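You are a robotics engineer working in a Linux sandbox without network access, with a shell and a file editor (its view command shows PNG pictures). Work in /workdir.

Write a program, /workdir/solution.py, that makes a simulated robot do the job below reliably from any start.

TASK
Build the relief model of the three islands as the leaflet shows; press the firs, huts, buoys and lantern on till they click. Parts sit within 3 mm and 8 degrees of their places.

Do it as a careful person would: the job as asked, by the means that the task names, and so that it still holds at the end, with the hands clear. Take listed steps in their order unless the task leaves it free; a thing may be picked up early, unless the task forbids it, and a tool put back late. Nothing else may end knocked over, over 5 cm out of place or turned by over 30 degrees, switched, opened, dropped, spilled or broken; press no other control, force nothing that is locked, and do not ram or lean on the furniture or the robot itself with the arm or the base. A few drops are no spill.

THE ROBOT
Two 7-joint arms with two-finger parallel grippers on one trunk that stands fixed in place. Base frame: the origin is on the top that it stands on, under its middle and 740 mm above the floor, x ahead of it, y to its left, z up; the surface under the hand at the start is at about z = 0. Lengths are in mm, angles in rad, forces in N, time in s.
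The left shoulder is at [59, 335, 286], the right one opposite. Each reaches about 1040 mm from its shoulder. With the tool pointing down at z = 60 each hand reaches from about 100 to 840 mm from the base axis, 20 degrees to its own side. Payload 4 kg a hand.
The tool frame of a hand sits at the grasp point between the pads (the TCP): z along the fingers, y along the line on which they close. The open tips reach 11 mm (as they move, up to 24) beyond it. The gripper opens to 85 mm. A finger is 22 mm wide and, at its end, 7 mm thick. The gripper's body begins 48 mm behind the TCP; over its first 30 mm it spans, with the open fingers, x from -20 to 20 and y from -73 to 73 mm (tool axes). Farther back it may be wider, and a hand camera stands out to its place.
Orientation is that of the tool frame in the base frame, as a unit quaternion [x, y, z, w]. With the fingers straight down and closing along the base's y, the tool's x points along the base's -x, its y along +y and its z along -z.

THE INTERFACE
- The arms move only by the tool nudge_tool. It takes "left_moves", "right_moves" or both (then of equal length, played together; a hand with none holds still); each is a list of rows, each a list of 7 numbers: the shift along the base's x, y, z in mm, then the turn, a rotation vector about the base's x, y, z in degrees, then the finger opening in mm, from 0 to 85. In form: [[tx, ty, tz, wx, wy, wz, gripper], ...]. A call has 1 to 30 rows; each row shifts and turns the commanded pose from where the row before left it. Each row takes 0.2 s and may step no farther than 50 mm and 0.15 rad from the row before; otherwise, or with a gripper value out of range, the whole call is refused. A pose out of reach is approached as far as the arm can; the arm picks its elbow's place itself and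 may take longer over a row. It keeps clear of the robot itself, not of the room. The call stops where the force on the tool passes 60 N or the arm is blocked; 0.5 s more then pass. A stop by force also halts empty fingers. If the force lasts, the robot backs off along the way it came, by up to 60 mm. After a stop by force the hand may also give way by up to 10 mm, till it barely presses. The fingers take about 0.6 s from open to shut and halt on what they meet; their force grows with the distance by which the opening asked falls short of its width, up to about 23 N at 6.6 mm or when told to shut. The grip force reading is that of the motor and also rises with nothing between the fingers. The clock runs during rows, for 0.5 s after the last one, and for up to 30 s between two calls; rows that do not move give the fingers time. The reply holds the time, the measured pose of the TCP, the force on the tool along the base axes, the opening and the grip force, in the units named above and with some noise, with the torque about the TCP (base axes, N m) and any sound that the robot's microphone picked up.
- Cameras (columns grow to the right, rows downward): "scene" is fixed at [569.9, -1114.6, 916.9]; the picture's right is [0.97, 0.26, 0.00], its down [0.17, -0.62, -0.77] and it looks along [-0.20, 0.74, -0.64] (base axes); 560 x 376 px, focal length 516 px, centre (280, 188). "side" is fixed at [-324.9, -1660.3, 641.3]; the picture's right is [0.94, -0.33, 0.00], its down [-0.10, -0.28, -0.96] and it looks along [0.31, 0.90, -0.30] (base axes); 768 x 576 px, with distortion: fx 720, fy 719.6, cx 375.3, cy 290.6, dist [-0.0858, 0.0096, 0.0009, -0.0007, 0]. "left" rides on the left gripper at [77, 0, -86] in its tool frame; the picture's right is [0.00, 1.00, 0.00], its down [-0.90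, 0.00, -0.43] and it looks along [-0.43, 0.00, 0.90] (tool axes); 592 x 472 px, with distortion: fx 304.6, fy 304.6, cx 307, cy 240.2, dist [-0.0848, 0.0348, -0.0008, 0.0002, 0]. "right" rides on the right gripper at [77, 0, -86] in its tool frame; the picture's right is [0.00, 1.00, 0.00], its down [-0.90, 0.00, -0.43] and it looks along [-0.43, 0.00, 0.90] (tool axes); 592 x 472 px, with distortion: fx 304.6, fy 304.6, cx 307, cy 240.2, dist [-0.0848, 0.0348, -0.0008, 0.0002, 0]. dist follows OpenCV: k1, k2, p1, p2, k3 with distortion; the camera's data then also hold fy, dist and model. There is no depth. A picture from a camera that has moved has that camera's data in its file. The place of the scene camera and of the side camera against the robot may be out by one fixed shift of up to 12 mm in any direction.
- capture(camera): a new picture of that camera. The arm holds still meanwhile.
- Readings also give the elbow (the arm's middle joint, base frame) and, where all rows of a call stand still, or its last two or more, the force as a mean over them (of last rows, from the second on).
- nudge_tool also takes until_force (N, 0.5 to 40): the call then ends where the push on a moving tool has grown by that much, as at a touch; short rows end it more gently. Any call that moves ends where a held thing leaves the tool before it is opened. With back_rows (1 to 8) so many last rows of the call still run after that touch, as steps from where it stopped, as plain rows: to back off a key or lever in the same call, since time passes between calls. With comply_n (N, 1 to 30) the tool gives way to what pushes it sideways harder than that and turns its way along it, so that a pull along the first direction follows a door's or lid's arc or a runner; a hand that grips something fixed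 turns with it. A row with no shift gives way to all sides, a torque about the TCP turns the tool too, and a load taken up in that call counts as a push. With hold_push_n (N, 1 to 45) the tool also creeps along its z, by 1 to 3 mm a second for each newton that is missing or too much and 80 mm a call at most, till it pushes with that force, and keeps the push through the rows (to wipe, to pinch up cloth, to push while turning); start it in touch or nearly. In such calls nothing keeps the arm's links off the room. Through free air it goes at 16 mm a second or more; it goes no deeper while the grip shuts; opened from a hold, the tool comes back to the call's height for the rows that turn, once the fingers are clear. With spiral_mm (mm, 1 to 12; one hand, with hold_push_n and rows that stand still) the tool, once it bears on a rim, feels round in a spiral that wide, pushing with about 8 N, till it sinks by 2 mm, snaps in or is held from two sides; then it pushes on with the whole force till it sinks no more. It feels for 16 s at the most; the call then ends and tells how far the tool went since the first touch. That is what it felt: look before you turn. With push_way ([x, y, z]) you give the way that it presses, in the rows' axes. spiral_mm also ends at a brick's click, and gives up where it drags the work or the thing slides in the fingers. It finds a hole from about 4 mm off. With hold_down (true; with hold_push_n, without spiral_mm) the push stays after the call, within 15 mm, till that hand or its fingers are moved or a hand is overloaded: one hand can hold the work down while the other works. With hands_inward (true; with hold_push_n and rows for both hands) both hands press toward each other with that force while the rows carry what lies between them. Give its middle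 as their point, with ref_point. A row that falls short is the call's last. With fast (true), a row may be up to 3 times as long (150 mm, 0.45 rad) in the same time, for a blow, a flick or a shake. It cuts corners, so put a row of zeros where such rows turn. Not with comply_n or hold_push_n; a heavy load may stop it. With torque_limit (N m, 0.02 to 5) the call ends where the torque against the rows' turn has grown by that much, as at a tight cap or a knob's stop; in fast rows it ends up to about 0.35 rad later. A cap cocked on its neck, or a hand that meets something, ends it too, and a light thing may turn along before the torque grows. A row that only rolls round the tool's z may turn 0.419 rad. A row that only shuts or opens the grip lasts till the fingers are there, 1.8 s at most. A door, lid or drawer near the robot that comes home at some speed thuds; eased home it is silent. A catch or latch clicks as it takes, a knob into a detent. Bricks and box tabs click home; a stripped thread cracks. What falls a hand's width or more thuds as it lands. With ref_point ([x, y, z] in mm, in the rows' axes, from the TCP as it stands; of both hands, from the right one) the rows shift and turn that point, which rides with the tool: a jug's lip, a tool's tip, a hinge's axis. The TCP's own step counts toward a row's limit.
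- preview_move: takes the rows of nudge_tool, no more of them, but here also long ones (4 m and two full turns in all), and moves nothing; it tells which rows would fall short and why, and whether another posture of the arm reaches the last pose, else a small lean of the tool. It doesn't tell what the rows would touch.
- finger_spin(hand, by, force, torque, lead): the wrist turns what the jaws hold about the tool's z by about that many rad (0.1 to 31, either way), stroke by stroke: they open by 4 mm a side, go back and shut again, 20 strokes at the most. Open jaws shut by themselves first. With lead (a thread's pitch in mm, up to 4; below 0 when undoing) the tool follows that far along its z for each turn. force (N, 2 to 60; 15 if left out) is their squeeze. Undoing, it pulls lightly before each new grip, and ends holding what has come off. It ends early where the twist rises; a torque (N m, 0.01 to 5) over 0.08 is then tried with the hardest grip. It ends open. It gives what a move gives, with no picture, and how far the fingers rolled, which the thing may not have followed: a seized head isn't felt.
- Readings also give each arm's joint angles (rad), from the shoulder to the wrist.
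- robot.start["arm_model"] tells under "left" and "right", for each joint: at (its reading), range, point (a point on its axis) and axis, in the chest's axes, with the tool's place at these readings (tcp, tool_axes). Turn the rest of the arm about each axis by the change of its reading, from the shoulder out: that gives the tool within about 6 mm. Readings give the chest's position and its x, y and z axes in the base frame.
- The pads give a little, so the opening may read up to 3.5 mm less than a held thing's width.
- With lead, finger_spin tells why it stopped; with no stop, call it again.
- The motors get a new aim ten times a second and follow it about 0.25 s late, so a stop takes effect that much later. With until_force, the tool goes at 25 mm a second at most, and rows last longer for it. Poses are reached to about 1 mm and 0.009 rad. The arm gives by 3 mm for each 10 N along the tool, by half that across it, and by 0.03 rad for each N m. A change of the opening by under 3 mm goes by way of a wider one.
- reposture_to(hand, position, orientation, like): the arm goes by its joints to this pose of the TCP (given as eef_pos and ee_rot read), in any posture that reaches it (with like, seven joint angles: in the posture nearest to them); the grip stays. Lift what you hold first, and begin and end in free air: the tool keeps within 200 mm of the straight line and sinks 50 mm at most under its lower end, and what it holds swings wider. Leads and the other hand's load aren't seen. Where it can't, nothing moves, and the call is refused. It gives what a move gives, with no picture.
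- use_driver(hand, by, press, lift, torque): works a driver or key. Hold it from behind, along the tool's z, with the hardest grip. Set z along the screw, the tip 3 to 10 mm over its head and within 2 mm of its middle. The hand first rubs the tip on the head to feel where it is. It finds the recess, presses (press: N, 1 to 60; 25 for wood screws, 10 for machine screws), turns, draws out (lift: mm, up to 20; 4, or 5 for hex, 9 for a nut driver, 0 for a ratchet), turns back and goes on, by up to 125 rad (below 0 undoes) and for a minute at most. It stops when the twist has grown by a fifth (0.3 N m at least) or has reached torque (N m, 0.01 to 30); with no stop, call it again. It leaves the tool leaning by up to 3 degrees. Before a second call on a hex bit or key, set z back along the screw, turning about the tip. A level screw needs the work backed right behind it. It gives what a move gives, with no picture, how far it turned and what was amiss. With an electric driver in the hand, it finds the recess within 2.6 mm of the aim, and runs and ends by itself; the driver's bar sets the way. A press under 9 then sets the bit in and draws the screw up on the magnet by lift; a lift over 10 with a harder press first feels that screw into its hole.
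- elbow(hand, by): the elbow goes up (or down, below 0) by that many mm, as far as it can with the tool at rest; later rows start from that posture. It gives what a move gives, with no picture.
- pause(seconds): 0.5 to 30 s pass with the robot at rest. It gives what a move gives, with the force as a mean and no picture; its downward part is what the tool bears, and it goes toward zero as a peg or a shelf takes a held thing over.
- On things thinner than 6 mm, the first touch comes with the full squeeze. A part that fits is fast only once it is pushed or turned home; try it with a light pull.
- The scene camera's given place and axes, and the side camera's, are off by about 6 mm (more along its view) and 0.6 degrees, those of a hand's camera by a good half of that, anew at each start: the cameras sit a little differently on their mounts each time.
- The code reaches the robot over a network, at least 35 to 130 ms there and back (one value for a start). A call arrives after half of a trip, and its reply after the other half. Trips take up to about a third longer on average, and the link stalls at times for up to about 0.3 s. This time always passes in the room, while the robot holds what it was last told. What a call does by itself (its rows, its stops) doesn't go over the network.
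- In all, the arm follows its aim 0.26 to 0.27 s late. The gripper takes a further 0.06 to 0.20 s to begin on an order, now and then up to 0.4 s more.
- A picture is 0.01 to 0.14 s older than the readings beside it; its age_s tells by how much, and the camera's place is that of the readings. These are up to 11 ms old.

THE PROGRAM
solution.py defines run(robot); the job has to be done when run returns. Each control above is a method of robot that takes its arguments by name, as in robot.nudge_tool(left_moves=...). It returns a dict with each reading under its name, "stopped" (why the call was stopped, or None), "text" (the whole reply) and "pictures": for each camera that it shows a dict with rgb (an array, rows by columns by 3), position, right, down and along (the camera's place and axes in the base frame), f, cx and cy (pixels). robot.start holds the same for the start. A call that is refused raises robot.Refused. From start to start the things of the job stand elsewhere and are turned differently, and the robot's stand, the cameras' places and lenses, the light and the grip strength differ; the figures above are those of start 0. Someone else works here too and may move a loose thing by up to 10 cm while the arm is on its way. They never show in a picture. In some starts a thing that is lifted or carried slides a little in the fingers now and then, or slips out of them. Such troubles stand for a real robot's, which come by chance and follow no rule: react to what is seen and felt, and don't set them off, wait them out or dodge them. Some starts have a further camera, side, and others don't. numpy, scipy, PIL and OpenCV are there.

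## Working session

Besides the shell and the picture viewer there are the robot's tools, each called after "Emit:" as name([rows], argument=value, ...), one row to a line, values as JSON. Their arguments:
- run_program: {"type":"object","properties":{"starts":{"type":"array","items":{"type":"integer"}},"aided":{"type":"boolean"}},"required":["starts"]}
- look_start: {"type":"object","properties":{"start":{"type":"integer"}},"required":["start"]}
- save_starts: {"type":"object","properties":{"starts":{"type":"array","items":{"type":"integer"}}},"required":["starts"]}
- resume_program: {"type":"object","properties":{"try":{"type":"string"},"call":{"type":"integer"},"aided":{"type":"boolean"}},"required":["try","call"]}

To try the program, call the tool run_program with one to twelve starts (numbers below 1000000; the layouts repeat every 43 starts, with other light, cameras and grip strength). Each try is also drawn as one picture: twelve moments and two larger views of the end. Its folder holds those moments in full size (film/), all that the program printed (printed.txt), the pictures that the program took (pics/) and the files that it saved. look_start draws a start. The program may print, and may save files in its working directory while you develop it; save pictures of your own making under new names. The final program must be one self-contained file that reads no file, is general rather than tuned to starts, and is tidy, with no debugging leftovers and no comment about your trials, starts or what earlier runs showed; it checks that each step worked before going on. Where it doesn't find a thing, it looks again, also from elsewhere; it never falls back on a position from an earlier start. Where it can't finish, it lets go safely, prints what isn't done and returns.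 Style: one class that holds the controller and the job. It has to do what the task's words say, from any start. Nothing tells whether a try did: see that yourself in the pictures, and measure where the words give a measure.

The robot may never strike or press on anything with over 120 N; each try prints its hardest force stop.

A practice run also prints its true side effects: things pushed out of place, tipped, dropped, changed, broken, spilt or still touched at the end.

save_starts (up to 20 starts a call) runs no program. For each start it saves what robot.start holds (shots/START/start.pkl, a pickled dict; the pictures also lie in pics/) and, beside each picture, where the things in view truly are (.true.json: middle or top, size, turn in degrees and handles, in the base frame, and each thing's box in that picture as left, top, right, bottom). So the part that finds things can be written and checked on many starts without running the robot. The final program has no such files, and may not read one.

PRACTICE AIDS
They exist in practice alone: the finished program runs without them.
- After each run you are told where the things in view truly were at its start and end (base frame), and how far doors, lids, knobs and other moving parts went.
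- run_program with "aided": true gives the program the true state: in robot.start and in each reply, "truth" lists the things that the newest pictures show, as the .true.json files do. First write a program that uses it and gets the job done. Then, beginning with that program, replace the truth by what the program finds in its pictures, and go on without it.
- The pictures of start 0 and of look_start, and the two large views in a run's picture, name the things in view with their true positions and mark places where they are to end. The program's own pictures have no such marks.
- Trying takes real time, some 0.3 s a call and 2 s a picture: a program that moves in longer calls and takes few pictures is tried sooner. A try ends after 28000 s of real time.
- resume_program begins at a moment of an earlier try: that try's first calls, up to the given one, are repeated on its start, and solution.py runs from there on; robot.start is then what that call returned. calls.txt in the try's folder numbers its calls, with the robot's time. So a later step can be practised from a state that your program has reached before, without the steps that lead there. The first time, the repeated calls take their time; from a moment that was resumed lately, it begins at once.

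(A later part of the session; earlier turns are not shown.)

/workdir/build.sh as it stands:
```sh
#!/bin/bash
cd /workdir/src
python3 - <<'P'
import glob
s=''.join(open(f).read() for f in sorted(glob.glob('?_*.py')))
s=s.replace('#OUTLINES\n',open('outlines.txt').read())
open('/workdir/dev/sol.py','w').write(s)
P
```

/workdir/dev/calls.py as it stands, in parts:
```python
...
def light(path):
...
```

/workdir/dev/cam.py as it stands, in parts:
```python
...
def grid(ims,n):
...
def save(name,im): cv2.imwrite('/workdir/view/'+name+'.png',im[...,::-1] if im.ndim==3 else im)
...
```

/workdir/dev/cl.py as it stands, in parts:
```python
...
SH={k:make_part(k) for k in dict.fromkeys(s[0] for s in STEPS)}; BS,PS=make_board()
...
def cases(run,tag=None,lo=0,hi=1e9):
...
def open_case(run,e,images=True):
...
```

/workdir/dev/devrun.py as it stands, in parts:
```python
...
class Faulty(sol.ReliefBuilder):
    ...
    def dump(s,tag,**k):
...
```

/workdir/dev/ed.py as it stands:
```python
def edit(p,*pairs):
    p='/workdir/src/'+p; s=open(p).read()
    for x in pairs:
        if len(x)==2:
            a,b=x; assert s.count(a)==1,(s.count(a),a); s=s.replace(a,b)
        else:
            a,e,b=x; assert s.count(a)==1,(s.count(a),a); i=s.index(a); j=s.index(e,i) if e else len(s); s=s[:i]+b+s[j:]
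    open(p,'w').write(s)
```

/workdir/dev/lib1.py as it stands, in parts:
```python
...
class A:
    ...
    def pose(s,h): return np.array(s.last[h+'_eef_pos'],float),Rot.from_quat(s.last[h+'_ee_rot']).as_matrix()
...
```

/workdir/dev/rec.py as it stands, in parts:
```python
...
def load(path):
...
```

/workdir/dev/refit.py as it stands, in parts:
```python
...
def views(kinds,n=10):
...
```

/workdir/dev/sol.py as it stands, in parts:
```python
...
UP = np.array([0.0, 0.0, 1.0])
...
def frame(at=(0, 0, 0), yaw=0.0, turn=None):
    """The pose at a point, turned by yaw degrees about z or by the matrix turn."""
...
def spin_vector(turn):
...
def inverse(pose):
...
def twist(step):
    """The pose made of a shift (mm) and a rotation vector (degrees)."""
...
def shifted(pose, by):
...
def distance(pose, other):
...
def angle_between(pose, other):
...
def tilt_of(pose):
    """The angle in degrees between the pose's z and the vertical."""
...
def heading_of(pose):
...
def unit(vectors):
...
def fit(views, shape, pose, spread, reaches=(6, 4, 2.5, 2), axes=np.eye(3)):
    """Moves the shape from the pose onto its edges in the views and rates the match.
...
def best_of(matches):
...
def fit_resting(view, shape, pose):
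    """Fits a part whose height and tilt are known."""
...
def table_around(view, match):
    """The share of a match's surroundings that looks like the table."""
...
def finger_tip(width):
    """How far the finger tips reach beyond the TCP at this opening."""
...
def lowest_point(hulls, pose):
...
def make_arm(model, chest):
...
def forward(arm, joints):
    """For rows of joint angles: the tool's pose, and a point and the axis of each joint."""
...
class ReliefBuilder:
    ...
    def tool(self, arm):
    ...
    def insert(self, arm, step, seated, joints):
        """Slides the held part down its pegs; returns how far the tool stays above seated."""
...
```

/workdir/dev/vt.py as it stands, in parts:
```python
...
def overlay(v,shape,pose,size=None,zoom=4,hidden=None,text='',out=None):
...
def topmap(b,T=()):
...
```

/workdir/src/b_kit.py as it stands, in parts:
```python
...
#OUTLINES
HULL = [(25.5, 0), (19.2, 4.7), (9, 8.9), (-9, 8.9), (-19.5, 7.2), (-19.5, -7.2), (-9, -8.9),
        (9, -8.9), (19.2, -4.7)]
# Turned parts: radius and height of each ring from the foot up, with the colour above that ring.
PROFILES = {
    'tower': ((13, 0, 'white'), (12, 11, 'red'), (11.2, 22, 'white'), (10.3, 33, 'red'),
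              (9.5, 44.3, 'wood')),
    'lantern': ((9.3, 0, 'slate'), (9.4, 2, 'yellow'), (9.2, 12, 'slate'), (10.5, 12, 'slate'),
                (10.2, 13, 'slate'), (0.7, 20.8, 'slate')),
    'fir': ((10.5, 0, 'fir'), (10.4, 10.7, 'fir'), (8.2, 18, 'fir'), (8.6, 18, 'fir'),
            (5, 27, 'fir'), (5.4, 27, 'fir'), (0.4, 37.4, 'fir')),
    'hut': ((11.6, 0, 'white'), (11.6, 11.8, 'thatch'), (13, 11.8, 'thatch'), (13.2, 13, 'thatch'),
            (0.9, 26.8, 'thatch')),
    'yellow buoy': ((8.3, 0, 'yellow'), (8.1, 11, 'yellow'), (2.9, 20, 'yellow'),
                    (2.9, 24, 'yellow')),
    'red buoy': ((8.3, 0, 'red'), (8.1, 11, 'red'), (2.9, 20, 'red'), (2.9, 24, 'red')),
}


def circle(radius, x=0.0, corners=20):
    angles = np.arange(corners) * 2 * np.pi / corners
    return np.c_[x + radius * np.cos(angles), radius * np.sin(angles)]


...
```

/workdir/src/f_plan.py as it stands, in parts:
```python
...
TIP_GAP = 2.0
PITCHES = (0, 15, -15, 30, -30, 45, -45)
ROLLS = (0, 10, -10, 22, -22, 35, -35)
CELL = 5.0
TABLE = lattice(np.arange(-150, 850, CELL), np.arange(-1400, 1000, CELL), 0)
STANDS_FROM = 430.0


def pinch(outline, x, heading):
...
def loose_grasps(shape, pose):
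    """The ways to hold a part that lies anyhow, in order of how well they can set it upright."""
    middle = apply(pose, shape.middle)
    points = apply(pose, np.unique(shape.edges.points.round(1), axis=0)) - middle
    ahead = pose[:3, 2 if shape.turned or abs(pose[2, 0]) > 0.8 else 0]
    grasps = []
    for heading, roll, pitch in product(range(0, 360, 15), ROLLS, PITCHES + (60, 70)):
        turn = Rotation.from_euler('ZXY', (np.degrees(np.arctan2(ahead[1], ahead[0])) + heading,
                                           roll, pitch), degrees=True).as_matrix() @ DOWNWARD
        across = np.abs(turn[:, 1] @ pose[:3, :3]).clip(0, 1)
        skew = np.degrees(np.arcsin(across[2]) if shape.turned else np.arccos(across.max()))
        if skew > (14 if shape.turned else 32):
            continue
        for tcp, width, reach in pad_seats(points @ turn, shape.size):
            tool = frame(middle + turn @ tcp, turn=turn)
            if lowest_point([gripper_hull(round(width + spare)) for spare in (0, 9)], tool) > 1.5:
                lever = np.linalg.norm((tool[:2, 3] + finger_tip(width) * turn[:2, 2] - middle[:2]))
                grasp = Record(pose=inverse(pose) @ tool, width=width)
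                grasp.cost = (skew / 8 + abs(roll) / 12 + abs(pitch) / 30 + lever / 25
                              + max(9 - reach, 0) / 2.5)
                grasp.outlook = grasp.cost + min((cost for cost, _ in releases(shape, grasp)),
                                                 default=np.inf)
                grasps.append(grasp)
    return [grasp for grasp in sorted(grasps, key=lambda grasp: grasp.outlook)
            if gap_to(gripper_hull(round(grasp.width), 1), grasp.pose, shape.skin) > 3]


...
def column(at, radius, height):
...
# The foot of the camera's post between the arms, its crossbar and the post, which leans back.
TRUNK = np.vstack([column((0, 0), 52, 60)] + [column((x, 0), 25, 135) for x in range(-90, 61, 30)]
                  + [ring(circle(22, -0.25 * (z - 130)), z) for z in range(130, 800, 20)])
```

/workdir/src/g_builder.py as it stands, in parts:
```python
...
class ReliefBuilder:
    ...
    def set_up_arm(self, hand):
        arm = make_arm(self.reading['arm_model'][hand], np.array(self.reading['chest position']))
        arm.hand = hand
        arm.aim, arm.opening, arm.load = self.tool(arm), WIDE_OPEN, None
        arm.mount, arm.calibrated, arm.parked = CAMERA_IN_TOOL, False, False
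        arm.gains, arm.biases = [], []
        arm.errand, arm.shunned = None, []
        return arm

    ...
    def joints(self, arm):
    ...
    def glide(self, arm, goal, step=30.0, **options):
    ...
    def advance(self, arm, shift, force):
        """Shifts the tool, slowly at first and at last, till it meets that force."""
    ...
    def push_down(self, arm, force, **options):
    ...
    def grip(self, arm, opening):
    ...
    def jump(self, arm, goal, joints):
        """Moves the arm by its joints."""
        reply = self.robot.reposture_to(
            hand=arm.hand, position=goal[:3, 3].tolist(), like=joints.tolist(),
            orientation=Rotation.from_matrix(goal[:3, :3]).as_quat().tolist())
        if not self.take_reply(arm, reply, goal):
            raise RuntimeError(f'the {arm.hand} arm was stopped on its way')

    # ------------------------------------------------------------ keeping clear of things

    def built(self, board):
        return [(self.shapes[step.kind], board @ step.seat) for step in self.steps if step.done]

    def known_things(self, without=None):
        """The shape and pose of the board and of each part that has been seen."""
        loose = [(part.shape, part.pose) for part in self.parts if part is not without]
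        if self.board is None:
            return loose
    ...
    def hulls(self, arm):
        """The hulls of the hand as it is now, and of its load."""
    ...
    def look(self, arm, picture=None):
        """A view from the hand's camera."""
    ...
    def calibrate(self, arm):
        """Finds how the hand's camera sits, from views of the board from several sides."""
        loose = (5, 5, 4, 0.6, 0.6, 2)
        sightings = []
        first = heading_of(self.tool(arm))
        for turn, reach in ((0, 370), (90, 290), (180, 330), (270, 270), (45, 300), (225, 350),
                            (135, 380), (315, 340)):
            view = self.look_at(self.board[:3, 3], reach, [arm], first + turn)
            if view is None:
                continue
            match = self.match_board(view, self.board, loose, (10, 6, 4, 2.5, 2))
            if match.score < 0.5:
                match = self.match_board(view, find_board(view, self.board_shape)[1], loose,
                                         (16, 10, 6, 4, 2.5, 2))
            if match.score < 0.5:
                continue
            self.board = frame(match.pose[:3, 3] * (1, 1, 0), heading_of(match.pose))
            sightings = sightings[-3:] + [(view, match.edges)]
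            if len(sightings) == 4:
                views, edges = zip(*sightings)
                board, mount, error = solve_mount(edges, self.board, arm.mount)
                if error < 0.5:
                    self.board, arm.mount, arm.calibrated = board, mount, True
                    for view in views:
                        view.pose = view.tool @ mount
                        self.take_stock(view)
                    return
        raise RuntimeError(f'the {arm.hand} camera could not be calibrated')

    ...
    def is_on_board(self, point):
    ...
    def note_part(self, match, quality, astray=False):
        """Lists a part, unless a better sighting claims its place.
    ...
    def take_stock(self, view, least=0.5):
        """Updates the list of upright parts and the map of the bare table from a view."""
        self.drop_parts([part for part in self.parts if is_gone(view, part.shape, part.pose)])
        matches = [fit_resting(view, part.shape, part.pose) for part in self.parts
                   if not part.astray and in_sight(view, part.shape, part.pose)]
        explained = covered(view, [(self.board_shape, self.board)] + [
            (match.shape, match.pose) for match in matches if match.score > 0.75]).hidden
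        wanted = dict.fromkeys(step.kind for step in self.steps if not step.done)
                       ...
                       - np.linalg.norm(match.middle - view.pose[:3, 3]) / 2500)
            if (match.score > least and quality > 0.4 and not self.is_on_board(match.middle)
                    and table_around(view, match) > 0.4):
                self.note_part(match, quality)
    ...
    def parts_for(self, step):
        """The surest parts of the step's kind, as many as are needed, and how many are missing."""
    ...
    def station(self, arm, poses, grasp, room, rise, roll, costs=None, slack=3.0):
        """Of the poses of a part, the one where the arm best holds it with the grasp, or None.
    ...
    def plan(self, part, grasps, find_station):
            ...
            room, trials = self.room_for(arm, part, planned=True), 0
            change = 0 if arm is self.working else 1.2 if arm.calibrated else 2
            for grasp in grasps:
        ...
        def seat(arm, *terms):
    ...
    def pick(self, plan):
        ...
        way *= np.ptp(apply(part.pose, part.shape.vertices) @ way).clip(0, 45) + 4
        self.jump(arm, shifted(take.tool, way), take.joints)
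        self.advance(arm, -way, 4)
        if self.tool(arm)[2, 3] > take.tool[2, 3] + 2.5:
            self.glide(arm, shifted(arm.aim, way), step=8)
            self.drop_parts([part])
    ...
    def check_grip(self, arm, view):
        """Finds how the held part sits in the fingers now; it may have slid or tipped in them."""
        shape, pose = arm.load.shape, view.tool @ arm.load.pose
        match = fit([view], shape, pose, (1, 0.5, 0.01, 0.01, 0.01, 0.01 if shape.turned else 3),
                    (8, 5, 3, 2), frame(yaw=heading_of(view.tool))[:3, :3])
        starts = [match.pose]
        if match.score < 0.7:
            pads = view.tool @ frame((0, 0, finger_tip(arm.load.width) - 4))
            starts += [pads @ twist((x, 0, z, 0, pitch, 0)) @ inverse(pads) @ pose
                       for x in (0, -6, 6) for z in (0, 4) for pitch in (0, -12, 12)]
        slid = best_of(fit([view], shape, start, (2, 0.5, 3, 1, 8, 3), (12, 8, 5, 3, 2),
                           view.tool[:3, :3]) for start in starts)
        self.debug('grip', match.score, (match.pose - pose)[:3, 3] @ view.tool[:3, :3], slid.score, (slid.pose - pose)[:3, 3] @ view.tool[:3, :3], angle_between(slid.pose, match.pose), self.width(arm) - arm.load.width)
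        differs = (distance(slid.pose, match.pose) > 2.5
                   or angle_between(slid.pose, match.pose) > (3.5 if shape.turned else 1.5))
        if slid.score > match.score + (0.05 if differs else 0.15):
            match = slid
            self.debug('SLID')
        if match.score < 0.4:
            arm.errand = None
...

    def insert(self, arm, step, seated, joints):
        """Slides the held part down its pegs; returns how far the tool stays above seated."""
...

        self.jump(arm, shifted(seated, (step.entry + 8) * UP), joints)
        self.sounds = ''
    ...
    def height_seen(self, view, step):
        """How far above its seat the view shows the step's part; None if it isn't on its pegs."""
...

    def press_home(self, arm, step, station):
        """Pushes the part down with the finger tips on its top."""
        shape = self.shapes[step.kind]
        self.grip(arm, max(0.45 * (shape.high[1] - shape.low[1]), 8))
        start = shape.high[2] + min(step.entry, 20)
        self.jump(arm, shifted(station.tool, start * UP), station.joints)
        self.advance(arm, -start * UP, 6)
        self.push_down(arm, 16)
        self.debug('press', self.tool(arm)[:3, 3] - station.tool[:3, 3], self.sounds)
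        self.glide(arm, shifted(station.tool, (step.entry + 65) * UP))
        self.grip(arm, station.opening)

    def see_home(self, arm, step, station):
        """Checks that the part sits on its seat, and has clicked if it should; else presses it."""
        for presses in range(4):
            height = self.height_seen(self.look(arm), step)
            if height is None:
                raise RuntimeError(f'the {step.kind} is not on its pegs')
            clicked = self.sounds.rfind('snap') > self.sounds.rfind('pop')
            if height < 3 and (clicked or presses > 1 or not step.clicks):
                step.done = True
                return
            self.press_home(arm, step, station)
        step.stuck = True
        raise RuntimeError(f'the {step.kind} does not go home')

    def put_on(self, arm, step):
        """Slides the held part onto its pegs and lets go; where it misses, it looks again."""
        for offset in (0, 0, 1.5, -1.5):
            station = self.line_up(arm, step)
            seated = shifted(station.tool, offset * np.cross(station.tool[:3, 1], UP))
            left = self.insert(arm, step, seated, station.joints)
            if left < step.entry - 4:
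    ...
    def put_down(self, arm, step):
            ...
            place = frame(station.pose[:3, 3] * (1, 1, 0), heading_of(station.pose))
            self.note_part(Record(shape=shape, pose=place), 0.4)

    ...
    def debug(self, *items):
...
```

```bash
cd /workdir/src; python3 - <<'E'
import sys; sys.path.insert(0,'/workdir/dev')
from ed import edit
edit('b_kit.py',("PROFILES = {","\n\ndef circle","""PROFILES = {
    'tower': ((13.1, 0, 'white'), (12, 11, 'red'), (11.3, 22.1, 'white'), (10.3, 33.3, 'red'),
              (9.6, 44.4, 'wood')),
    'lantern': ((9.3, 0, 'slate'), (9.3, 3.1, 'yellow'), (9.3, 13.4, 'slate'),
                (10.4, 13.4, 'slate'), (0.5, 21, 'slate')),
    'fir': ((10.5, 0, 'fir'), (10.4, 11.3, 'fir'), (8.2, 18, 'fir'), (8.6, 18, 'fir'),
            (5.2, 27, 'fir'), (5.6, 27, 'fir'), (0.4, 37.6, 'fir')),
    'hut': ((11.6, 0, 'white'), (11.6, 13.3, 'thatch'), (13.2, 13.3, 'thatch'),
            (0.5, 26.8, 'thatch')),
    'yellow buoy': ((8.1, 0, 'yellow'), (8, 12, 'yellow'), (2.75, 21, 'yellow'),
                    (2.75, 24.6, 'yellow')),
    'red buoy': ((8.1, 0, 'red'), (8, 12, 'red'), (2.75, 21, 'red'), (2.75, 24.6, 'red')),
}
"""))
E
cd ..; ./build.sh; cd dev; cat > t1.py <<'E'
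from cl import *
import glob
K=[]
for run in sorted(x.split('/')[-1] for x in glob.glob('/workdir/runs/019*')):
  last=None
  for e in cases(run,'grip'):
    b,d=open_case(run,e,False); arm=[a for a in b.arms if a.hand==d.hand][0]
    if 'boat' in arm.load.kind and tilt_of(d.views[0].tool@arm.load.pose)<1.5 and (last is None or e[1]-last>10):
        b,d=open_case(run,e); v=d.views[0]; pose=v.tool@arm.load.pose
        v.image=v.image.astype(np.float16)
        K.append((arm.load.kind,run,e[1],0,0,pose,v,'hand'))
    last=e[1]
  for e in cases(run,'confirm'):
    b,d=open_case(run,e,False)
    if 'boat' in d.part.kind and not d.part.astray:
        b,d=open_case(run,e); v=d.views[0]; m=fit_resting(v,d.part.shape,d.part.pose)
        v.image=v.image.astype(np.float16); v.__dict__.pop('hues',0)
        if m.score>.5: K.append((d.part.kind,run,e[1],0,m.score,m.pose,v))
pickle.dump(K,open('boats.pkl','wb'))
ims=[]
for x in [x for x in K if len(x)==8][:12]+[x for x in K if len(x)==7][:3]:
    v=x[6]; v.image=v.image.astype(np.float32)
    m=fit([v],SH[x[0]],x[5],(1.5,1.5,.01,.01,.01,3),(5,3,2,2))
    ims.append(overlay(v,SH[x[0]],m.pose,out=300,text='%s %s %.2f'%(x[1][9:],x[2],m.score)))
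save('a',grid(ims,5))
E
python3 t1.py
```

```text
(no output)
```

View /workdir/view/a.png

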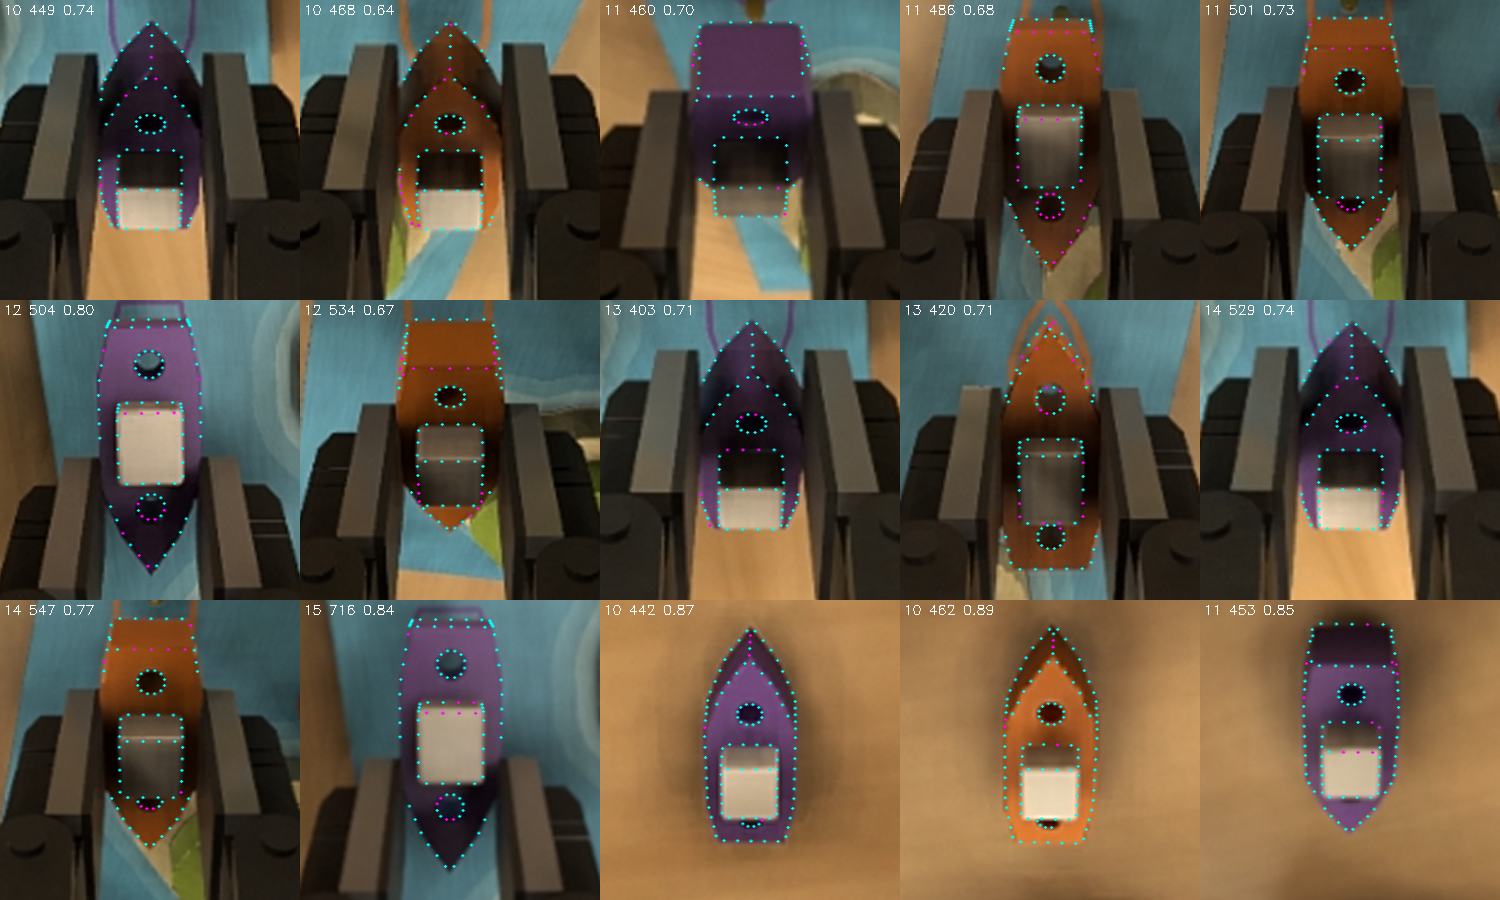

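```bash
cd /workdir; python3 - <<'E'
import glob
for f in sorted(glob.glob('runs/019*/trace.txt')):
    L=open(f).read().replace('np.False_','F').replace('np.True_','T').splitlines(); step=''
    for i,l in enumerate(L):
        t=l.replace('[',' ').replace(']',' ').split()
        if t[0]=='STEP': step=l
        if t[0]=='board' and max(abs(float(t[3])),abs(float(t[4])))>2.5:
            print(f[9:17],step); print('\n'.join(x[:120] for x in L[max(i-5,0):i+1]))
E
```

```text
start10/     STEP long forest 495.80 201
    feel [-0.6 -2.2  4.9] [ 4.5 -2.2  2.6] (F, F, True) [ 0.   0.1 -0.1]
    low 31.48 [ 0.3 -1.1] [0.1 0.4 0.4] 
    feel [ 0.1 -1.8  5. ] [ 7.7 -1.6  0.7] (F, F, True) [-0.1  0.3  0. ]
    low 31.48 [ 0.  -0.8] [-0.3  0.1  0.4] 
    grip 0.76 [ 0.1  0.  -0. ] 0.79 [-0.4  0.   0.8] 0.26 0.00
    board 0.89 0.25 [5.6 3.1] -1.13
start11/     STEP fir 741.80 295
    confirm 0.93 1.00 [0.2 0.9 0. ] 0.84
    plan left True 2.27 [ 0.   0.  26.3] 0.00 0.00 [ 316.3 -173.1   18.7] 0.95
    pick [ 0.5 -0.3 -0.6] -1.10
    grip 0.65 [-0.7  0.4 -0. ] 0.89 [-1.2  0.1  0.7] 1.77 0.00
    SLID
    board 0.82 0.26 [ 0.8 -2.8] -0.25
start13/     STEP fir 655.40 273
    low 8.02 [ 0.6 -0.3] [-0.3  1.4 -0.1] 
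    feel [ 0.6 -1.5  3.2] [-1.3 -0.6  1. ] (F, F, False) [ 0.1 -0.7 -1. ]
    low 7.72 [ 0.2 -0.4] [ 1.2 -0.2  0.9] 
    grip 0.55 [ 0.3 -0.4  0. ] 0.74 [ 1.4 -0.3 -0.9] 5.37 0.00
    SLID
    board 0.89 0.27 [ 0.8 -3.4] -0.41
start14/     STEP long sand 63.20 23
    low 49.69 [-1.9 -2.5] [-0.9 -1.   1.1] 
    feel [-0.2 -0.4  5.5] [ -9.5 -11.2   4.2] (F, F, True) [ 0.  -0.2 -0.1]
    low 49.29 [-1.7 -2.9] [-0.2  0.8  0. ] 
    grip 0.28 [ 0.5 -0.9 -0.5] 0.90 [-6.4 -1.  -6.2] 15.78 0.00
    SLID
    board 0.83 0.37 [10.   2.7] -2.41
start14/     STEP fir 922.70 396
    feel [-0.1 -0.1  2.3] [ 3.2 -1.1 -1. ] (F, F, False) [ 0.1  0.1 -0.1]
    low 8.88 [-0.1  0.3] [-0.8 -0.1 -0.4] 
    feel [-0.8 -0.7  4.7] [-3.5 -1.  -1. ] (F, F, False) [0.2 0.3 0. ]
    low 9.08 [0.1 0.6] [0.2 0.5 1.4] 
    grip 0.68 [ 0. -0. -0.] 0.72 [-1.7 -0.2  3.1] 0.71 0.00
    board 0.91 0.25 [ 0.9 -8.9] -1.29
start8/t     STEP round rock 424.90 169
    low 63.69 [-1.   0.1] [ 0.  -0.4 -0.3] 
    feel [-1.4 -1.6  5. ] [-2.2 -3.  -0.1] (F, F, False) [ 0.3  0.3 -0.3]
    low 63.29 [-0.4  0.4] [ 0.4 -0.1 -0.4] 
    grip 0.63 [ 0.2 -0.2 -0. ] 0.84 [ 0.4 -0.  -1. ] 1.66 0.00
    SLID
    board 0.87 0.25 [ 4. -2.] 1.69
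start8/t     STEP long forest 491.90 198
    feel [-1.2 -0.6  5. ] [-2.8 -5.3 -3.1] (F, F, True) [0.1 0.  0. ]
    low 31.80 [-0.1 -0.2] [-1.4 -0.2  0.1] 
    feel [-1.3 -0.6  4.8] [ 2.3 -6.7 -1.2] (F, F, True) [0.1 0.1 0. ]
    low 31.80 [-0.2 -0.2] [-0.2  0.   0.7] 
    grip 0.72 [0. 0. 0.] 0.84 [-0.3  0.1  0.8] 0.61 0.00
    board 0.87 0.24 [8.8 5.5] -1.66
start9/t     STEP fir 884.00 368
    feel [ 0.6 -0.1  3.7] [-7.3 -3.4 -0.9] (F, F, False) [-0.4  0.  -0.2]
    low 7.41 [0.1 0.4] [-0.1  0.1  1.5] 
    feel [-0.3 -0.5  3.7] [-0.2 -1.8  4. ] (F, F, False) [ 0.4  0.4 -0.4]
    low 7.51 [-0.3 -0.7] [-0.2 -0.6  0.9] 
    grip 0.65 [-0.3 -0.   0. ] 0.78 [ 0.3  0.1 -0.7] 2.15 0.00
    board 0.86 0.28 [ 3.4 -9.1] -0.47
```

```bash
cd /workdir/dev; cat > j1.py <<'E'
from cl import *
import glob
for run in sorted(x.split('/')[-1] for x in glob.glob('/workdir/runs/%s*'%sys.argv[1])):
    L=light(run); st=L[0][2]; prev=st; out=[]
    arms={h:make_arm(st['arm_model'][h],np.array(st['chest position'])) for h in('left','right')}
    for n,(m,kw,rep) in enumerate(L):
        if m=='capture' or isinstance(rep,str): continue
        if m=='reposture_to':
            h=kw['hand']; a,b=np.array(prev[h+'_joint angles']),np.array(rep[h+'_joint angles'])
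            pa,pb=np.array(prev[h+'_eef_pos']),np.array(rep[h+'_eef_pos'])
            if np.linalg.norm((pa-pb)[:2])<20 and pb[2]<pa[2]:
                T=forward(arms[h],np.linspace(a,b,21))[0][:,:3,3]; dev=T-np.linspace(T[0],T[-1],21)
                k=np.linalg.norm(dev,axis=1).argmax()
                if np.linalg.norm(dev[k])>5: out.append('%d:%.2f%s'%(n,abs(a-b)[2],dev[k].round().astype(int)))
        prev=rep
    print(run,*out)
E
python3 j1.py 019
```

```text
019_start10 37:0.52[-4 -3 -3] 211:1.15[-27 -15 -18] 240:0.77[-13   0  -9] 303:0.88[-19  -8 -13] 322:0.80[-10  -6  -8] 341:0.79[-9 -4 -7] 397:0.48[-4  6 -1] 469:0.44[-6 -1 -2]
019_start11 37:0.56[-2  6 -5] 89:0.69[-5  6 -5] 188:0.01[ 5 -1 -2] 361:0.68[-11  -8 -12] 461:0.64[-5 10 -8] 494:0.41[ 1 -2 -4] 502:0.44[-4 -5 -4]
019_start12 34:0.47[-2  6 -5] 72:0.55[-6  4 -9] 129:0.72[-6  3 -5] 298:0.57[-1  8 -8] 370:0.57[-6  4 -7] 505:0.79[-26  12 -22] 535:0.60[ -2  18 -12]
019_start13 29:0.28[-1  8 -3] 122:1.10[-13  -7 -12] 177:0.98[-11 -23 -18] 196:1.29[-27 -11 -22] 285:1.01[-11 -25 -20] 350:0.64[-9 -3 -3] 421:0.54[-2 -7 -2]
019_start14 42:1.02[-39 -10 -31] 83:0.33[-4 -1 -8] 135:0.72[ -6 -11 -10] 154:0.50[-6 -4 -4] 196:0.84[-7 -3 -7] 406:1.01[-13 -27 -23] 509:0.80[-22  -8 -10] 530:0.65[-9 -9 -6] 548:0.46[-1 -6 -2]
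019_start15 82:0.18[-5 -1 -1] 104:0.15[-9 -9 -9] 113:0.63[-4  2 -4] 241:0.08[ 5 -1  0] 248:0.66[-6  0 -3] 266:1.11[ -9  11 -13] 488:0.05[ 6 -4 -3] 717:0.71[-28   3  -8] 740:0.21[ 4 -4 -1]
019_start8 41:0.09[ 7 -4 -3] 162:0.81[-4  0 -4] 180:1.49[-52   0 -31] 209:1.18[-27 -27 -24] 259:0.91[-9 -3 -8] 295:0.72[-12  -6 -11] 314:0.90[-13 -13 -13]
019_start9 171:0.80[ -1  18 -17] 222:0.73[-7 -3 -7] 240:1.05[-12 -32 -27] 288:0.39[-1 -4 -3] 306:1.14[-23 -14 -22] 360:0.57[-8 -4 -8] 381:1.23[-15 -47 -39] 519:0.60[-1  6 -5] 546:0.77[-17 -12 -10]
```

```bash
cd /workdir/src; python3 - <<'E'
import sys; sys.path.insert(0,'/workdir/dev')
from ed import edit
edit('b_kit.py',("HULL = [(25.5, 0)","HULL = [(26.2, 0)"))
edit('f_plan.py',("PITCHES = (0, 15, -15, 30, -30, 45, -45)\n","PITCHES = (0, 7, -7, 15, -15, 22, -22, 30, -30, 37, -37, 45, -45)\n"),
 ("product(range(0, 360, 15), ROLLS, PITCHES + (60, 70))","product(range(0, 360, 15), ROLLS, [*range(-45, 61, 15), 70])"))
edit('g_builder.py',
("""    # ------------------------------------------------------------ keeping clear of things
""","""    def move_to(self, arm, goal):
        \"\"\"Takes the tool exactly to a goal nearby; the arm keeps its posture.\"\"\"
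        try:
            self.jump(arm, goal, self.joints(arm))
        except self.robot.Refused:
            if not self.glide(arm, goal):
                raise

    # ------------------------------------------------------------ keeping clear of things
"""),
("""        self.jump(arm, shifted(take.tool, way), take.joints)
        self.advance(arm, -way, 4)
        if self.tool(arm)[2, 3] > take.tool[2, 3] + 2.5:
""","""        self.move_to(arm, shifted(take.tool, way))
        if not any(self.advance(arm, (take.tool - arm.aim)[:3, 3], 4)
                   or arm.aim[2, 3] < take.tool[2, 3] + 2.5 for _ in range(2)):
"""),
("def insert(self, arm, step, seated, joints):","def insert(self, arm, step, seated):"),
("self.jump(arm, shifted(seated, (step.entry + 8) * UP), joints)","self.move_to(arm, shifted(seated, (step.entry + 8) * UP))"),
("self.insert(arm, step, seated, station.joints)","self.insert(arm, step, seated)"),
("    def press_home(self","        step.stuck = True\n        raise",'''    def press_home(self, arm, step, station):
        """Pushes the part down with the finger tips; returns how much too high they felt its top."""
        shape = self.shapes[step.kind]
        self.grip(arm, max(0.45 * (shape.high[1] - shape.low[1]), 8))
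        start = shape.high[2] + min(step.entry, 20)
        self.move_to(arm, shifted(station.tool, start * UP))
        self.advance(arm, -start * UP, 6)
        self.push_down(arm, 16)
        felt = lowest_point(self.hulls(arm), arm.aim) - step.seat[2, 3] - shape.high[2]
        self.debug('press', felt, self.sounds)
        self.glide(arm, shifted(station.tool, (step.entry + 65) * UP))
        self.grip(arm, station.opening)
        return felt

    def see_home(self, arm, step, station):
        """Checks that the part sits on its seat, and has clicked if it should; else presses it.

        One view tells a height only roughly, so a click or the touch of a press counts for more.
        """
        felt = np.inf
        for presses in range(4):
            height = self.height_seen(self.look(arm), step)
            if height is None:
                raise RuntimeError(f'the {step.kind} is not on its pegs')
            clicked = self.sounds.rfind('snap') > self.sounds.rfind('pop')
            sure = clicked if step.clicks else felt < 1.5
            if height < 6 and sure or height < 3 and (presses > 1 or not step.clicks):
                step.done = True
                return
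            felt = self.press_home(arm, step, station)
'''),
("        starts = [match.pose]\n","        self.debug('grip'",'''        pads = view.tool @ frame((0, 0, finger_tip(arm.load.width) - 4))
        starts = [match.pose]
        if match.score < 0.7:
            starts += [pads @ twist((x, 0, z, 0, pitch, 0)) @ inverse(pads) @ pose
                       for x in (0, -6, 6) for z in (0, 4) for pitch in (0, -12, 12)]
        slid = best_of(fit([view], shape, start, (2, 0.5, 3, 1, 8, 3), (12, 8, 5, 3, 2),
                           view.tool[:3, :3]) for start in starts)
        # A part slides down but never up; if it seems to, its distance has been misjudged.
        risen = (slid.pose @ inverse(pose) @ pads - pads)[2, 3]
        ray = unit(slid.middle - view.pose[:3, 3])
        slid.pose = shifted(slid.pose, ray * np.clip(risen / max(-ray[2], 0.3), 0, 3))
'''),
("arm.errand, arm.shunned = None, []\n        return arm","arm.errand, arm.shunned, arm.reluctance = None, [], 2.0\n        return arm"),
("change = 0 if arm is self.working else 1.2 if arm.calibrated else 2","change = 1.2 * (arm is not self.working) if arm.calibrated else arm.reluctance"),
("        raise RuntimeError(f'the {arm.hand} camera could not be calibrated')","        arm.reluctance += 6\n        raise RuntimeError(f'the {arm.hand} camera could not be calibrated')"),
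)
E
cd ..; ./build.sh; cd dev; cat > gr2.py <<'E'
from cl import *
import glob
for run in sorted(x.split('/')[-1] for x in glob.glob('/workdir/runs/%s*'%sys.argv[1])):
  out=[]
  for e in cases(run,'grip'):
    b,d=open_case(run,e); arm=[a for a in b.arms if a.hand==d.hand][0]; v=d.views[0]; said=[]
    b.debug=lambda *a:said.append(a); old=v.tool@arm.load.pose; k=arm.load.kind
    try: b.check_grip(arm,v)
    except RuntimeError: out.append('%d %s BAD'%(e[1],k)); continue
    new=v.tool@arm.load.pose
    if len(said)>1: out.append('%d %s %.2f>%.2f %s %.0f;'%(e[1],k,said[0][1],said[0][3],((new-old)[:3,3]@frame(yaw=heading_of(v.tool))[:3,:3]).round(1),angle_between(new,old)))
  print(run,*out)
E
time python3 gr2.py 019
```

```text
019_start10 340 fir 0.55>0.75 [-1.6 -0.6 -0.4] 3; 428 red buoy 0.52>0.76 [-2.4 -0.5 -1. ] 5; 468 orange boat 0.61>0.68 [-4.  -0.7 -1.4] 3;
019_start11 88 round sand 0.68>0.87 [-3.  -0.   0.2] 1; 108 long meadow 0.66>0.84 [-0.1  0.1 -0.1] 0; 259 tower 0.72>0.92 [-1.1 -0.4  0. ] 1; 341 fir 0.62>0.92 [-0.7 -0.  -0.7] 3; 486 orange boat 0.71>0.79 [-0.5 -0.1 -0. ] 2;
019_start12 223 round rock 0.77>0.85 [ 0.2 -0.1  0.9] 5; 468 red buoy 0.65>0.70 [-1.7 -0.1 -2.7] 2;
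019_start13 34 long sand 0.69>0.86 [-3.6 -0.6 -1.5] 2; 51 oval sand 0.51>0.88 [-1.3 -0.1 -1.1] 4; 102 oval meadow 0.59>0.91 [-0.6 -0.1 -0.9] 5; 206 tower 0.58>0.90 [ 0.1 -0.1 -0. ] 3; 295 fir 0.56>0.78 [0.9 0.3 0. ] 6;
019_start14 82 long sand 0.28>0.90 [-3.1  0.9  8.4] 16; 245 tower 0.72>0.91 [-1.7 -0.   0. ] 2; 260 tower 0.70>0.94 [-1.  -0.1  0. ] 2; 303 lantern 0.78>0.91 [2.9 0.5 0.2] 6; 314 lantern 0.76>0.92 [2.5 0.5 0.2] 6; 325 lantern 0.77>0.91 [2.6 0.6 0.2] 6; 371 fir 0.62>0.86 [-1.5  0.3 -0.4] 4; 529 purple boat 0.70>0.79 [-2.4 -0.2 -0.3] 2;
019_start15 206 long forest 0.46>0.84 [-6.1 -0.3 -1.5] 2; 265 tower 0.71>0.86 [-0.5 -0.2  0. ] 2; 416 fir 0.68>0.77 [ 0.6  0.4 -0.2] 4;
019_start8 190 round rock 0.63>0.84 [-0.3  0.  -0.1] 2; 258 tower 0.60>0.85 [-2.4  0.2  0. ] 2; 294 fir 0.59>0.85 [-1.9 -0.2  0.3] 5; 331 fir 0.58>0.77 [-1.1 -0.2 -0.9] 2; 456 purple boat 0.64>0.70 [-1.8 -0.1 -0.4] 2; 474 orange boat 0.62>0.72 [-1.5 -0.2 -0.1] 2; 496 orange boat 0.68>0.74 [-0.1 -0.1 -0.3] 2;
019_start9 50 long sand 0.54>0.79 [-0.6 -0.2 -0.1] 1; 239 long forest 0.65>0.80 [-0.9  0.1 -1.6] 1; 305 tower 0.71>0.88 [-0.5  0.5  0. ] 2; 342 fir 0.77>0.94 [-1.   0.3 -0.4] 1; 377 fir 0.69>0.86 [-0.6  0.5 -1.1] 3; 493 red buoy 0.63>0.68 [-1.7  0.3 -4.3] 1;
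real	0m29.093s
user	0m28.953s
sys	0m0.332s
```

```bash
cd /workdir/dev; cat > gr3.py <<'E'
from cl import *
import glob
for run in sorted(x.split('/')[-1] for x in glob.glob('/workdir/runs/%s*'%sys.argv[1])):
  out=[];last=-99
  for e in cases(run,'grip'):
    first=e[1]-last>14; last=e[1]
    if not first: continue
    b,d=open_case(run,e); arm=[a for a in b.arms if a.hand==d.hand][0]; view=d.views[0]
    shape, pose = arm.load.shape, view.tool @ arm.load.pose
    flat = fit([view], shape, pose, (1, 0.5, 0.01, 0.01, 0.01, 0.01 if shape.turned else 3),(8, 5, 3, 2), frame(yaw=heading_of(view.tool))[:3, :3])
    sh=fit([view], shape, flat.pose, (2, 0.5, 3, 1, .01, .01 if shape.turned else 3), (12, 8, 5, 3, 2), view.tool[:3, :3])
    fr=fit([view], shape, flat.pose, (2, 0.5, 3, 1, 8, 3), (12, 8, 5, 3, 2), view.tool[:3, :3])
    if max(sh.score,fr.score)>flat.score+.08:
        R=frame(yaw=heading_of(view.tool))[:3,:3]
        print(run[9:],e[1],shape.kind,'p%.0f'%(180-tilt_of(view.tool)),'%.2f %.2f %.2f'%(flat.score,sh.score,fr.score),*[((m.pose-pose)[:3,3]@R).round(1) for m in (flat,sh,fr)],np.degrees(spin_vector(fr.pose[:3,:3]@pose[:3,:3].T)@view.tool[:3,:3]).round(0))
E
time python3 gr3.py 019
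```

```text
10 260 tower p0 0.84 0.92 0.93 [-0.8 -1.3  0. ] [-0.5 -0.7  0.4] [-0.5 -0.7  0.3] [ 1.  0. -0.]
10 302 fir p30 0.75 0.84 0.87 [-1.9 -0.7  0. ] [-0.5 -0.8  0.9] [-0.5 -0.8  0.6] [0. 2. 0.]
10 321 fir p0 0.78 0.82 0.86 [-0.3 -0.6  0. ] [-0.1 -0.7  0.4] [-0.2 -0.7  0.1] [-0.  0.  0.]
10 340 fir p15 0.55 0.71 0.75 [-1.4 -0.9 -0. ] [-1.3 -0.7  0.4] [-1.6 -0.6 -0.4] [ 1.  3. -1.]
10 428 red buoy p15 0.52 0.69 0.73 [-1.4 -1.   0. ] [-1.6 -1.  -0.1] [-1.4 -0.8  0. ] [ 1. -0. -3.]
11 88 round sand p45 0.68 0.87 0.87 [-2.6 -0.4  0. ] [-1.2 -0.   0.6] [-1.2  0.   0.6] [-0.  0. -1.]
11 108 long meadow p0 0.66 0.84 0.83 [0.1 0.3 0. ] [0.7 0.1 1.1] [0.7 0.1 1.1] [0. 0. 0.]
11 242 long hilltop p0 0.77 0.77 0.86 [-0.3 -0.2  0. ] [-0.3 -0.2  0. ] [-0.9 -0.2 -0.8] [-0. -1. -1.]
11 259 tower p0 0.72 0.91 0.92 [-1.2 -1.1  0. ] [-0.5 -0.3  0.9] [-0.5 -0.3  0.7] [ 1.  0. -0.]
11 304 fir p0 0.73 0.88 0.88 [-0.7 -0.7  0. ] [-1.  -0.1 -0.2] [-0.9 -0.1 -0.1] [ 1. -0.  0.]
11 341 fir p0 0.62 0.91 0.92 [-0.1 -0.5 -0. ] [-0.1 -0.1  0.5] [-0.2 -0.1  0.3] [ 2.  0. -0.]
11 486 orange boat p15 0.71 0.74 0.79 [-0. -0.  0.] [ 0.4 -0.1  1.4] [ 0.1 -0.1  1.7] [-0. -2.  0.]
12 33 long sand p0 0.71 0.72 0.79 [-0.2  0.2 -0. ] [ 0.  -0.1  0.6] [ 0.1 -0.   0.2] [-1. -1. -0.]
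13 34 long sand p30 0.69 0.86 0.86 [-3.7 -0.6 -0. ] [-3.5 -0.5 -1.1] [-3.6 -0.6 -1.5] [ 1.  1. -1.]
13 51 oval sand p0 0.51 0.48 0.88 [-1.8 -0.5 -0. ] [-1.5 -0.  -3.5] [-1.2 -0.1 -1.1] [0. 4. 0.]
13 102 oval meadow p0 0.59 0.65 0.90 [-1.  -0.2 -0. ] [-1.6 -0.1 -2.4] [-0.6 -0.1 -0.9] [0. 2. 5.]
13 158 long forest p1 0.72 0.86 0.86 [-0.2  0.2 -0. ] [-0.7  0.3 -0.8] [-0.7  0.3 -0.9] [ 1. -0.  0.]
13 247 fir p0 0.84 0.94 0.94 [-0.4 -0.4  0. ] [-0.1 -0.1  0.5] [-0.3 -0.1  0.1] [1. 0. 0.]
14 245 tower p0 0.72 0.90 0.91 [-1.7 -1.   0. ] [-1.1 -0.   0.8] [-1.1 -0.   0.7] [2. 0. 0.]
14 260 tower p0 0.70 0.94 0.94 [-1.   1.1  0. ] [-0.4 -0.1  0.7] [-0.4 -0.1  0.7] [-2.  0. -0.]
14 371 fir p15 0.62 0.64 0.71 [-1.3 -0.3 -0. ] [-3.2  0.1 -1.9] [-1.7  0.1 -0.2] [ 1. -1. -2.]
14 529 purple boat p15 0.70 0.74 0.79 [-1.3  0.1  0. ] [-1.5 -0.2 -0.1] [-2.4 -0.2 -0.3] [-1. -2.  0.]
15 206 long forest p0 0.46 0.71 0.84 [-2.6  0.5  0. ] [-6.9 -0.2 -2.7] [-6.1 -0.3 -1.5] [-1.  2.  0.]
15 222 long forest p15 0.67 0.80 0.79 [-0.7 -0.5 -0. ] [-1.5 -0.5 -0.9] [-2.1 -0.5 -1.4] [ 0. -0.  0.]
15 247 long hilltop p15 0.76 0.84 0.86 [-0.8 -0.4 -0. ] [-1.8 -0.3 -0.7] [-2.4 -0.2 -1.2] [ 2. -1.  2.]
15 265 tower p0 0.71 0.86 0.86 [-0.6  0.8  0. ] [-0.4 -0.2  0.2] [-0.4 -0.2  0.1] [-2.  0.  0.]
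8 114 long meadow p0 0.71 0.82 0.84 [0.1 0.5 0. ] [0.7 0.3 1.4] [0.7 0.3 1.4] [-0.  0.  1.]
8 208 long forest p0 0.73 0.84 0.84 [-0.2 -0.2 -0. ] [-0.6 -0.3 -0.9] [-0.5 -0.3 -0.7] [-1.  0.  0.]
8 258 tower p30 0.60 0.85 0.84 [-2.1 -0.4  0. ] [-0.8  0.2  0.6] [-0.7  0.3  0.6] [ 0.  0. -2.]
8 294 fir p30 0.59 0.81 0.83 [-2.4  0.3  0. ] [-0.9  0.   1.1] [-0.7 -0.2  1. ] [-1.  1.  3.]
8 331 fir p0 0.58 0.68 0.63 [-0.5  0.2 -0. ] [-1.  -0.2 -0.5] [-1.  -0.1 -0.4] [-0. -1. -1.]
8 474 orange boat p0 0.62 0.61 0.72 [-1.6 -0.2  0. ] [-1.5 -0.2  0.2] [-0.1 -0.1  1.9] [0. 3. 0.]
9 50 long sand p0 0.54 0.73 0.74 [ 0.1 -0.1  0. ] [ 0.4 -0.3  1.3] [ 0.5 -0.3  1.1] [-1. -0.  0.]
9 121 long meadow p0 0.70 0.83 0.83 [ 0.1 -0.1  0. ] [ 0.5 -0.1  0.7] [ 0.6 -0.1  0.7] [0. 0. 0.]
9 239 long forest p0 0.65 0.81 0.80 [-0.1  0.2 -0. ] [-0.7  0.1 -1.2] [-0.9  0.1 -1.6] [-0. -0.  0.]
9 305 tower p0 0.71 0.84 0.88 [-0.8  1.4  0. ] [-0.4  0.4  0.4] [-0.4  0.5  0.1] [-2.  1. -0.]
9 342 fir p0 0.77 0.94 0.94 [-0.7  0.7  0. ] [-0.9  0.3 -0.3] [-1.   0.3 -0.4] [-1.  0. -0.]
9 377 fir p0 0.69 0.79 0.84 [-0.3 -0.1  0. ] [0.5 0.4 1.4] [-0.4  0.5 -0.6] [2. 2. 1.]
9 409 fir p3 0.66 0.76 0.77 [-0.4  0.2  0. ] [ 0.8 -0.   1.7] [-0.2 -0.1 -0.2] [-1.  2.  1.]
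real	0m16.718s
user	0m16.543s
sys	0m0.336s
```

```bash
cd /workdir/src; python3 - <<'E'
import sys; sys.path.insert(0,'/workdir/dev')
from ed import edit
edit('g_builder.py',
("        match = fit([view], shape, pose, (1, 0.5, 0.01, 0.01, 0.01, 0.01 if shape.turned else 3),\n","        pads = view",
"""        play = (1, 0.5, 0.25, 1, 0.01, 0.01) if shape.turned else (1, 0.5, 0.08, 0.01, 0.01, 3)
        match = fit([view], shape, pose, play, (8, 5, 3, 2), frame(yaw=heading_of(view.tool))[:3, :3])
"""))
E
cd ..; ./build.sh; cd dev; python3 gr2.py 019;  cat > t1.py <<'E'
from cl import *
run='019_start10'
e=cases(run,'choose',178,178)[0]
b,d=open_case(run,e); step=b.steps[d.step]
part=b.parts_for(step)[0][0]; print(part.middle,part.quality,part.astray,b.board[:3,3])
im=topmap(b); save('a',im)
E
python3 t1.py;  sed -n '/STEP round rock/,/STEP long f/p' ../runs/019_start10/trace.txt | head -8;  python3 - <<'E'
import sys; sys.path.insert(0,'/workdir/dev')
from vt import *
print([(t['name'],t['centre']) for t in start(10)[1] if 'rock' in t['name']])
E
```

```text
019_start10 428 red buoy 0.63>0.76 [-2.4 -0.5 -1. ] 5; 468 orange boat 0.61>0.68 [-4.  -0.7 -1.4] 3;
019_start11 108 long meadow 0.66>0.84 [-0.1  0.1 -0.1] 0; 486 orange boat 0.71>0.79 [-0.5 -0.  -0. ] 2;
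019_start12 223 round rock 0.77>0.86 [ 0.2 -0.1  0.9] 5; 468 red buoy 0.64>0.70 [-1.7 -0.1 -2.7] 2;
019_start13 34 long sand 0.70>0.86 [-3.6 -0.6 -1.5] 2; 51 oval sand 0.50>0.88 [-1.3 -0.1 -1.1] 4; 102 oval meadow 0.60>0.91 [-0.6 -0.1 -0.9] 5; 206 tower 0.58>0.90 [ 0.1 -0.1 -0. ] 3; 295 fir 0.56>0.78 [0.9 0.3 0. ] 6;
019_start14 82 long sand 0.29>0.90 [-3.1  0.9  8.4] 16; 303 lantern 0.77>0.90 [2.8 0.6 0.2] 6; 314 lantern 0.78>0.89 [2.5 0.5 0.2] 6; 325 lantern 0.77>0.90 [2.4 0.5 0.2] 6; 529 purple boat 0.70>0.79 [-2.4 -0.2 -0.3] 2;
019_start15 206 long forest 0.46>0.84 [-6.1 -0.3 -1.5] 2;
019_start8 190 round rock 0.64>0.84 [-0.3  0.  -0.1] 2; 456 purple boat 0.63>0.70 [-1.8 -0.1 -0.4] 2; 474 orange boat 0.62>0.73 [-1.5 -0.2 -0.1] 2; 496 orange boat 0.68>0.74 [-0.2 -0.2 -0.2] 2;
019_start9 50 long sand 0.56>0.79 [-0.6 -0.2 -0.1] 1;
[-3.91 34.91  5.5 ] 0.4046826461525178 False [ 330.88 -319.32   -0.01]
    STEP round rock 371.60 166
    confirm 0.86 1.00 [-4.3  0.6 -0. ] 0.80
    plan right False 0.76 [ 3.5 -0.3 24.9] 0.00 0.00 [ 313.5 -563.2    5.5] 0.95
    pick [-0.1 -0.3  0.1] -0.19
    put down 0.27 [ 318.5 -559.9    0. ] 0.00 0.11
Setback: no hand can take the round rock. 412.6 178
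    confirm 0.84 1.00 [ 1.1  1.8 -0. ] 0.40
    plan right True 2.75 [ 3.5 -0.3 24.9] 0.00 0.00 [ 316.1 -558.2    5.5] 0.95
[('round rock layer', [314.0, -563.0, 6.0])]
```

View /workdir/view/a.png

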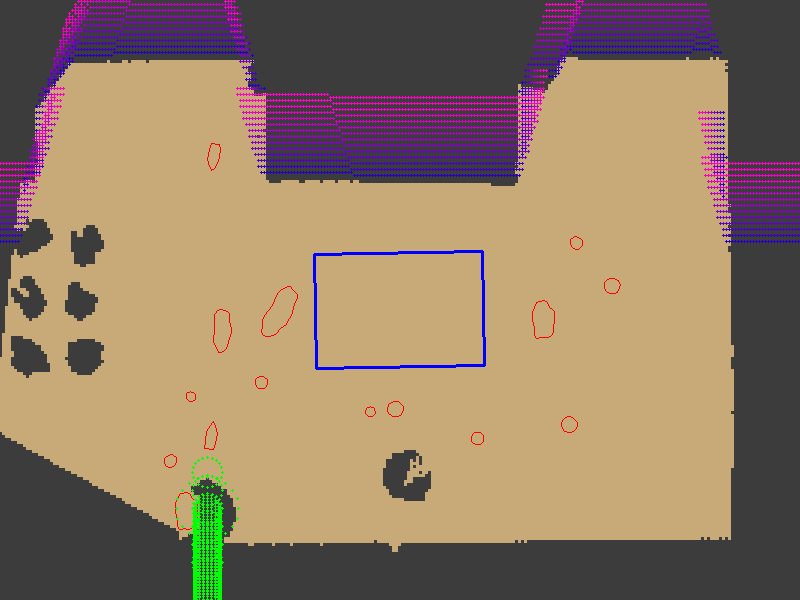

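```bash
cd /workdir/src; python3 - <<'E'
import sys; sys.path.insert(0,'/workdir/dev')
from ed import edit
edit('g_builder.py',
("        differs = (distance(slid.pose","            match = slid\n","        if slid.score > match.score + 0.12:\n"),
("self.note_part(Record(shape=shape, pose=place), 0.4)","self.note_part(Record(shape=shape, pose=place), 0.5)"),
("""not self.is_on_board(match.middle)
                    and table_around(view, match) > 0.4):""","""not self.is_on_board(match.middle)
                    and np.hypot(*match.middle[:2]) > POST_FOOT and table_around(view, match) > 0.4):"""),
)
edit('f_plan.py',("STANDS_FROM = 430.0\n","STANDS_FROM = 430.0\nPOST_FOOT = 52.0\n"),("column((0, 0), 52, 60)","column((0, 0), POST_FOOT, 60)"))
E
cd ..; ./build.sh; cat solution.py
```

```text
import sys; sys.path.insert(0,'/workdir/dev'); import sol,devrun
def run(robot): devrun.run(robot,inject={})
```

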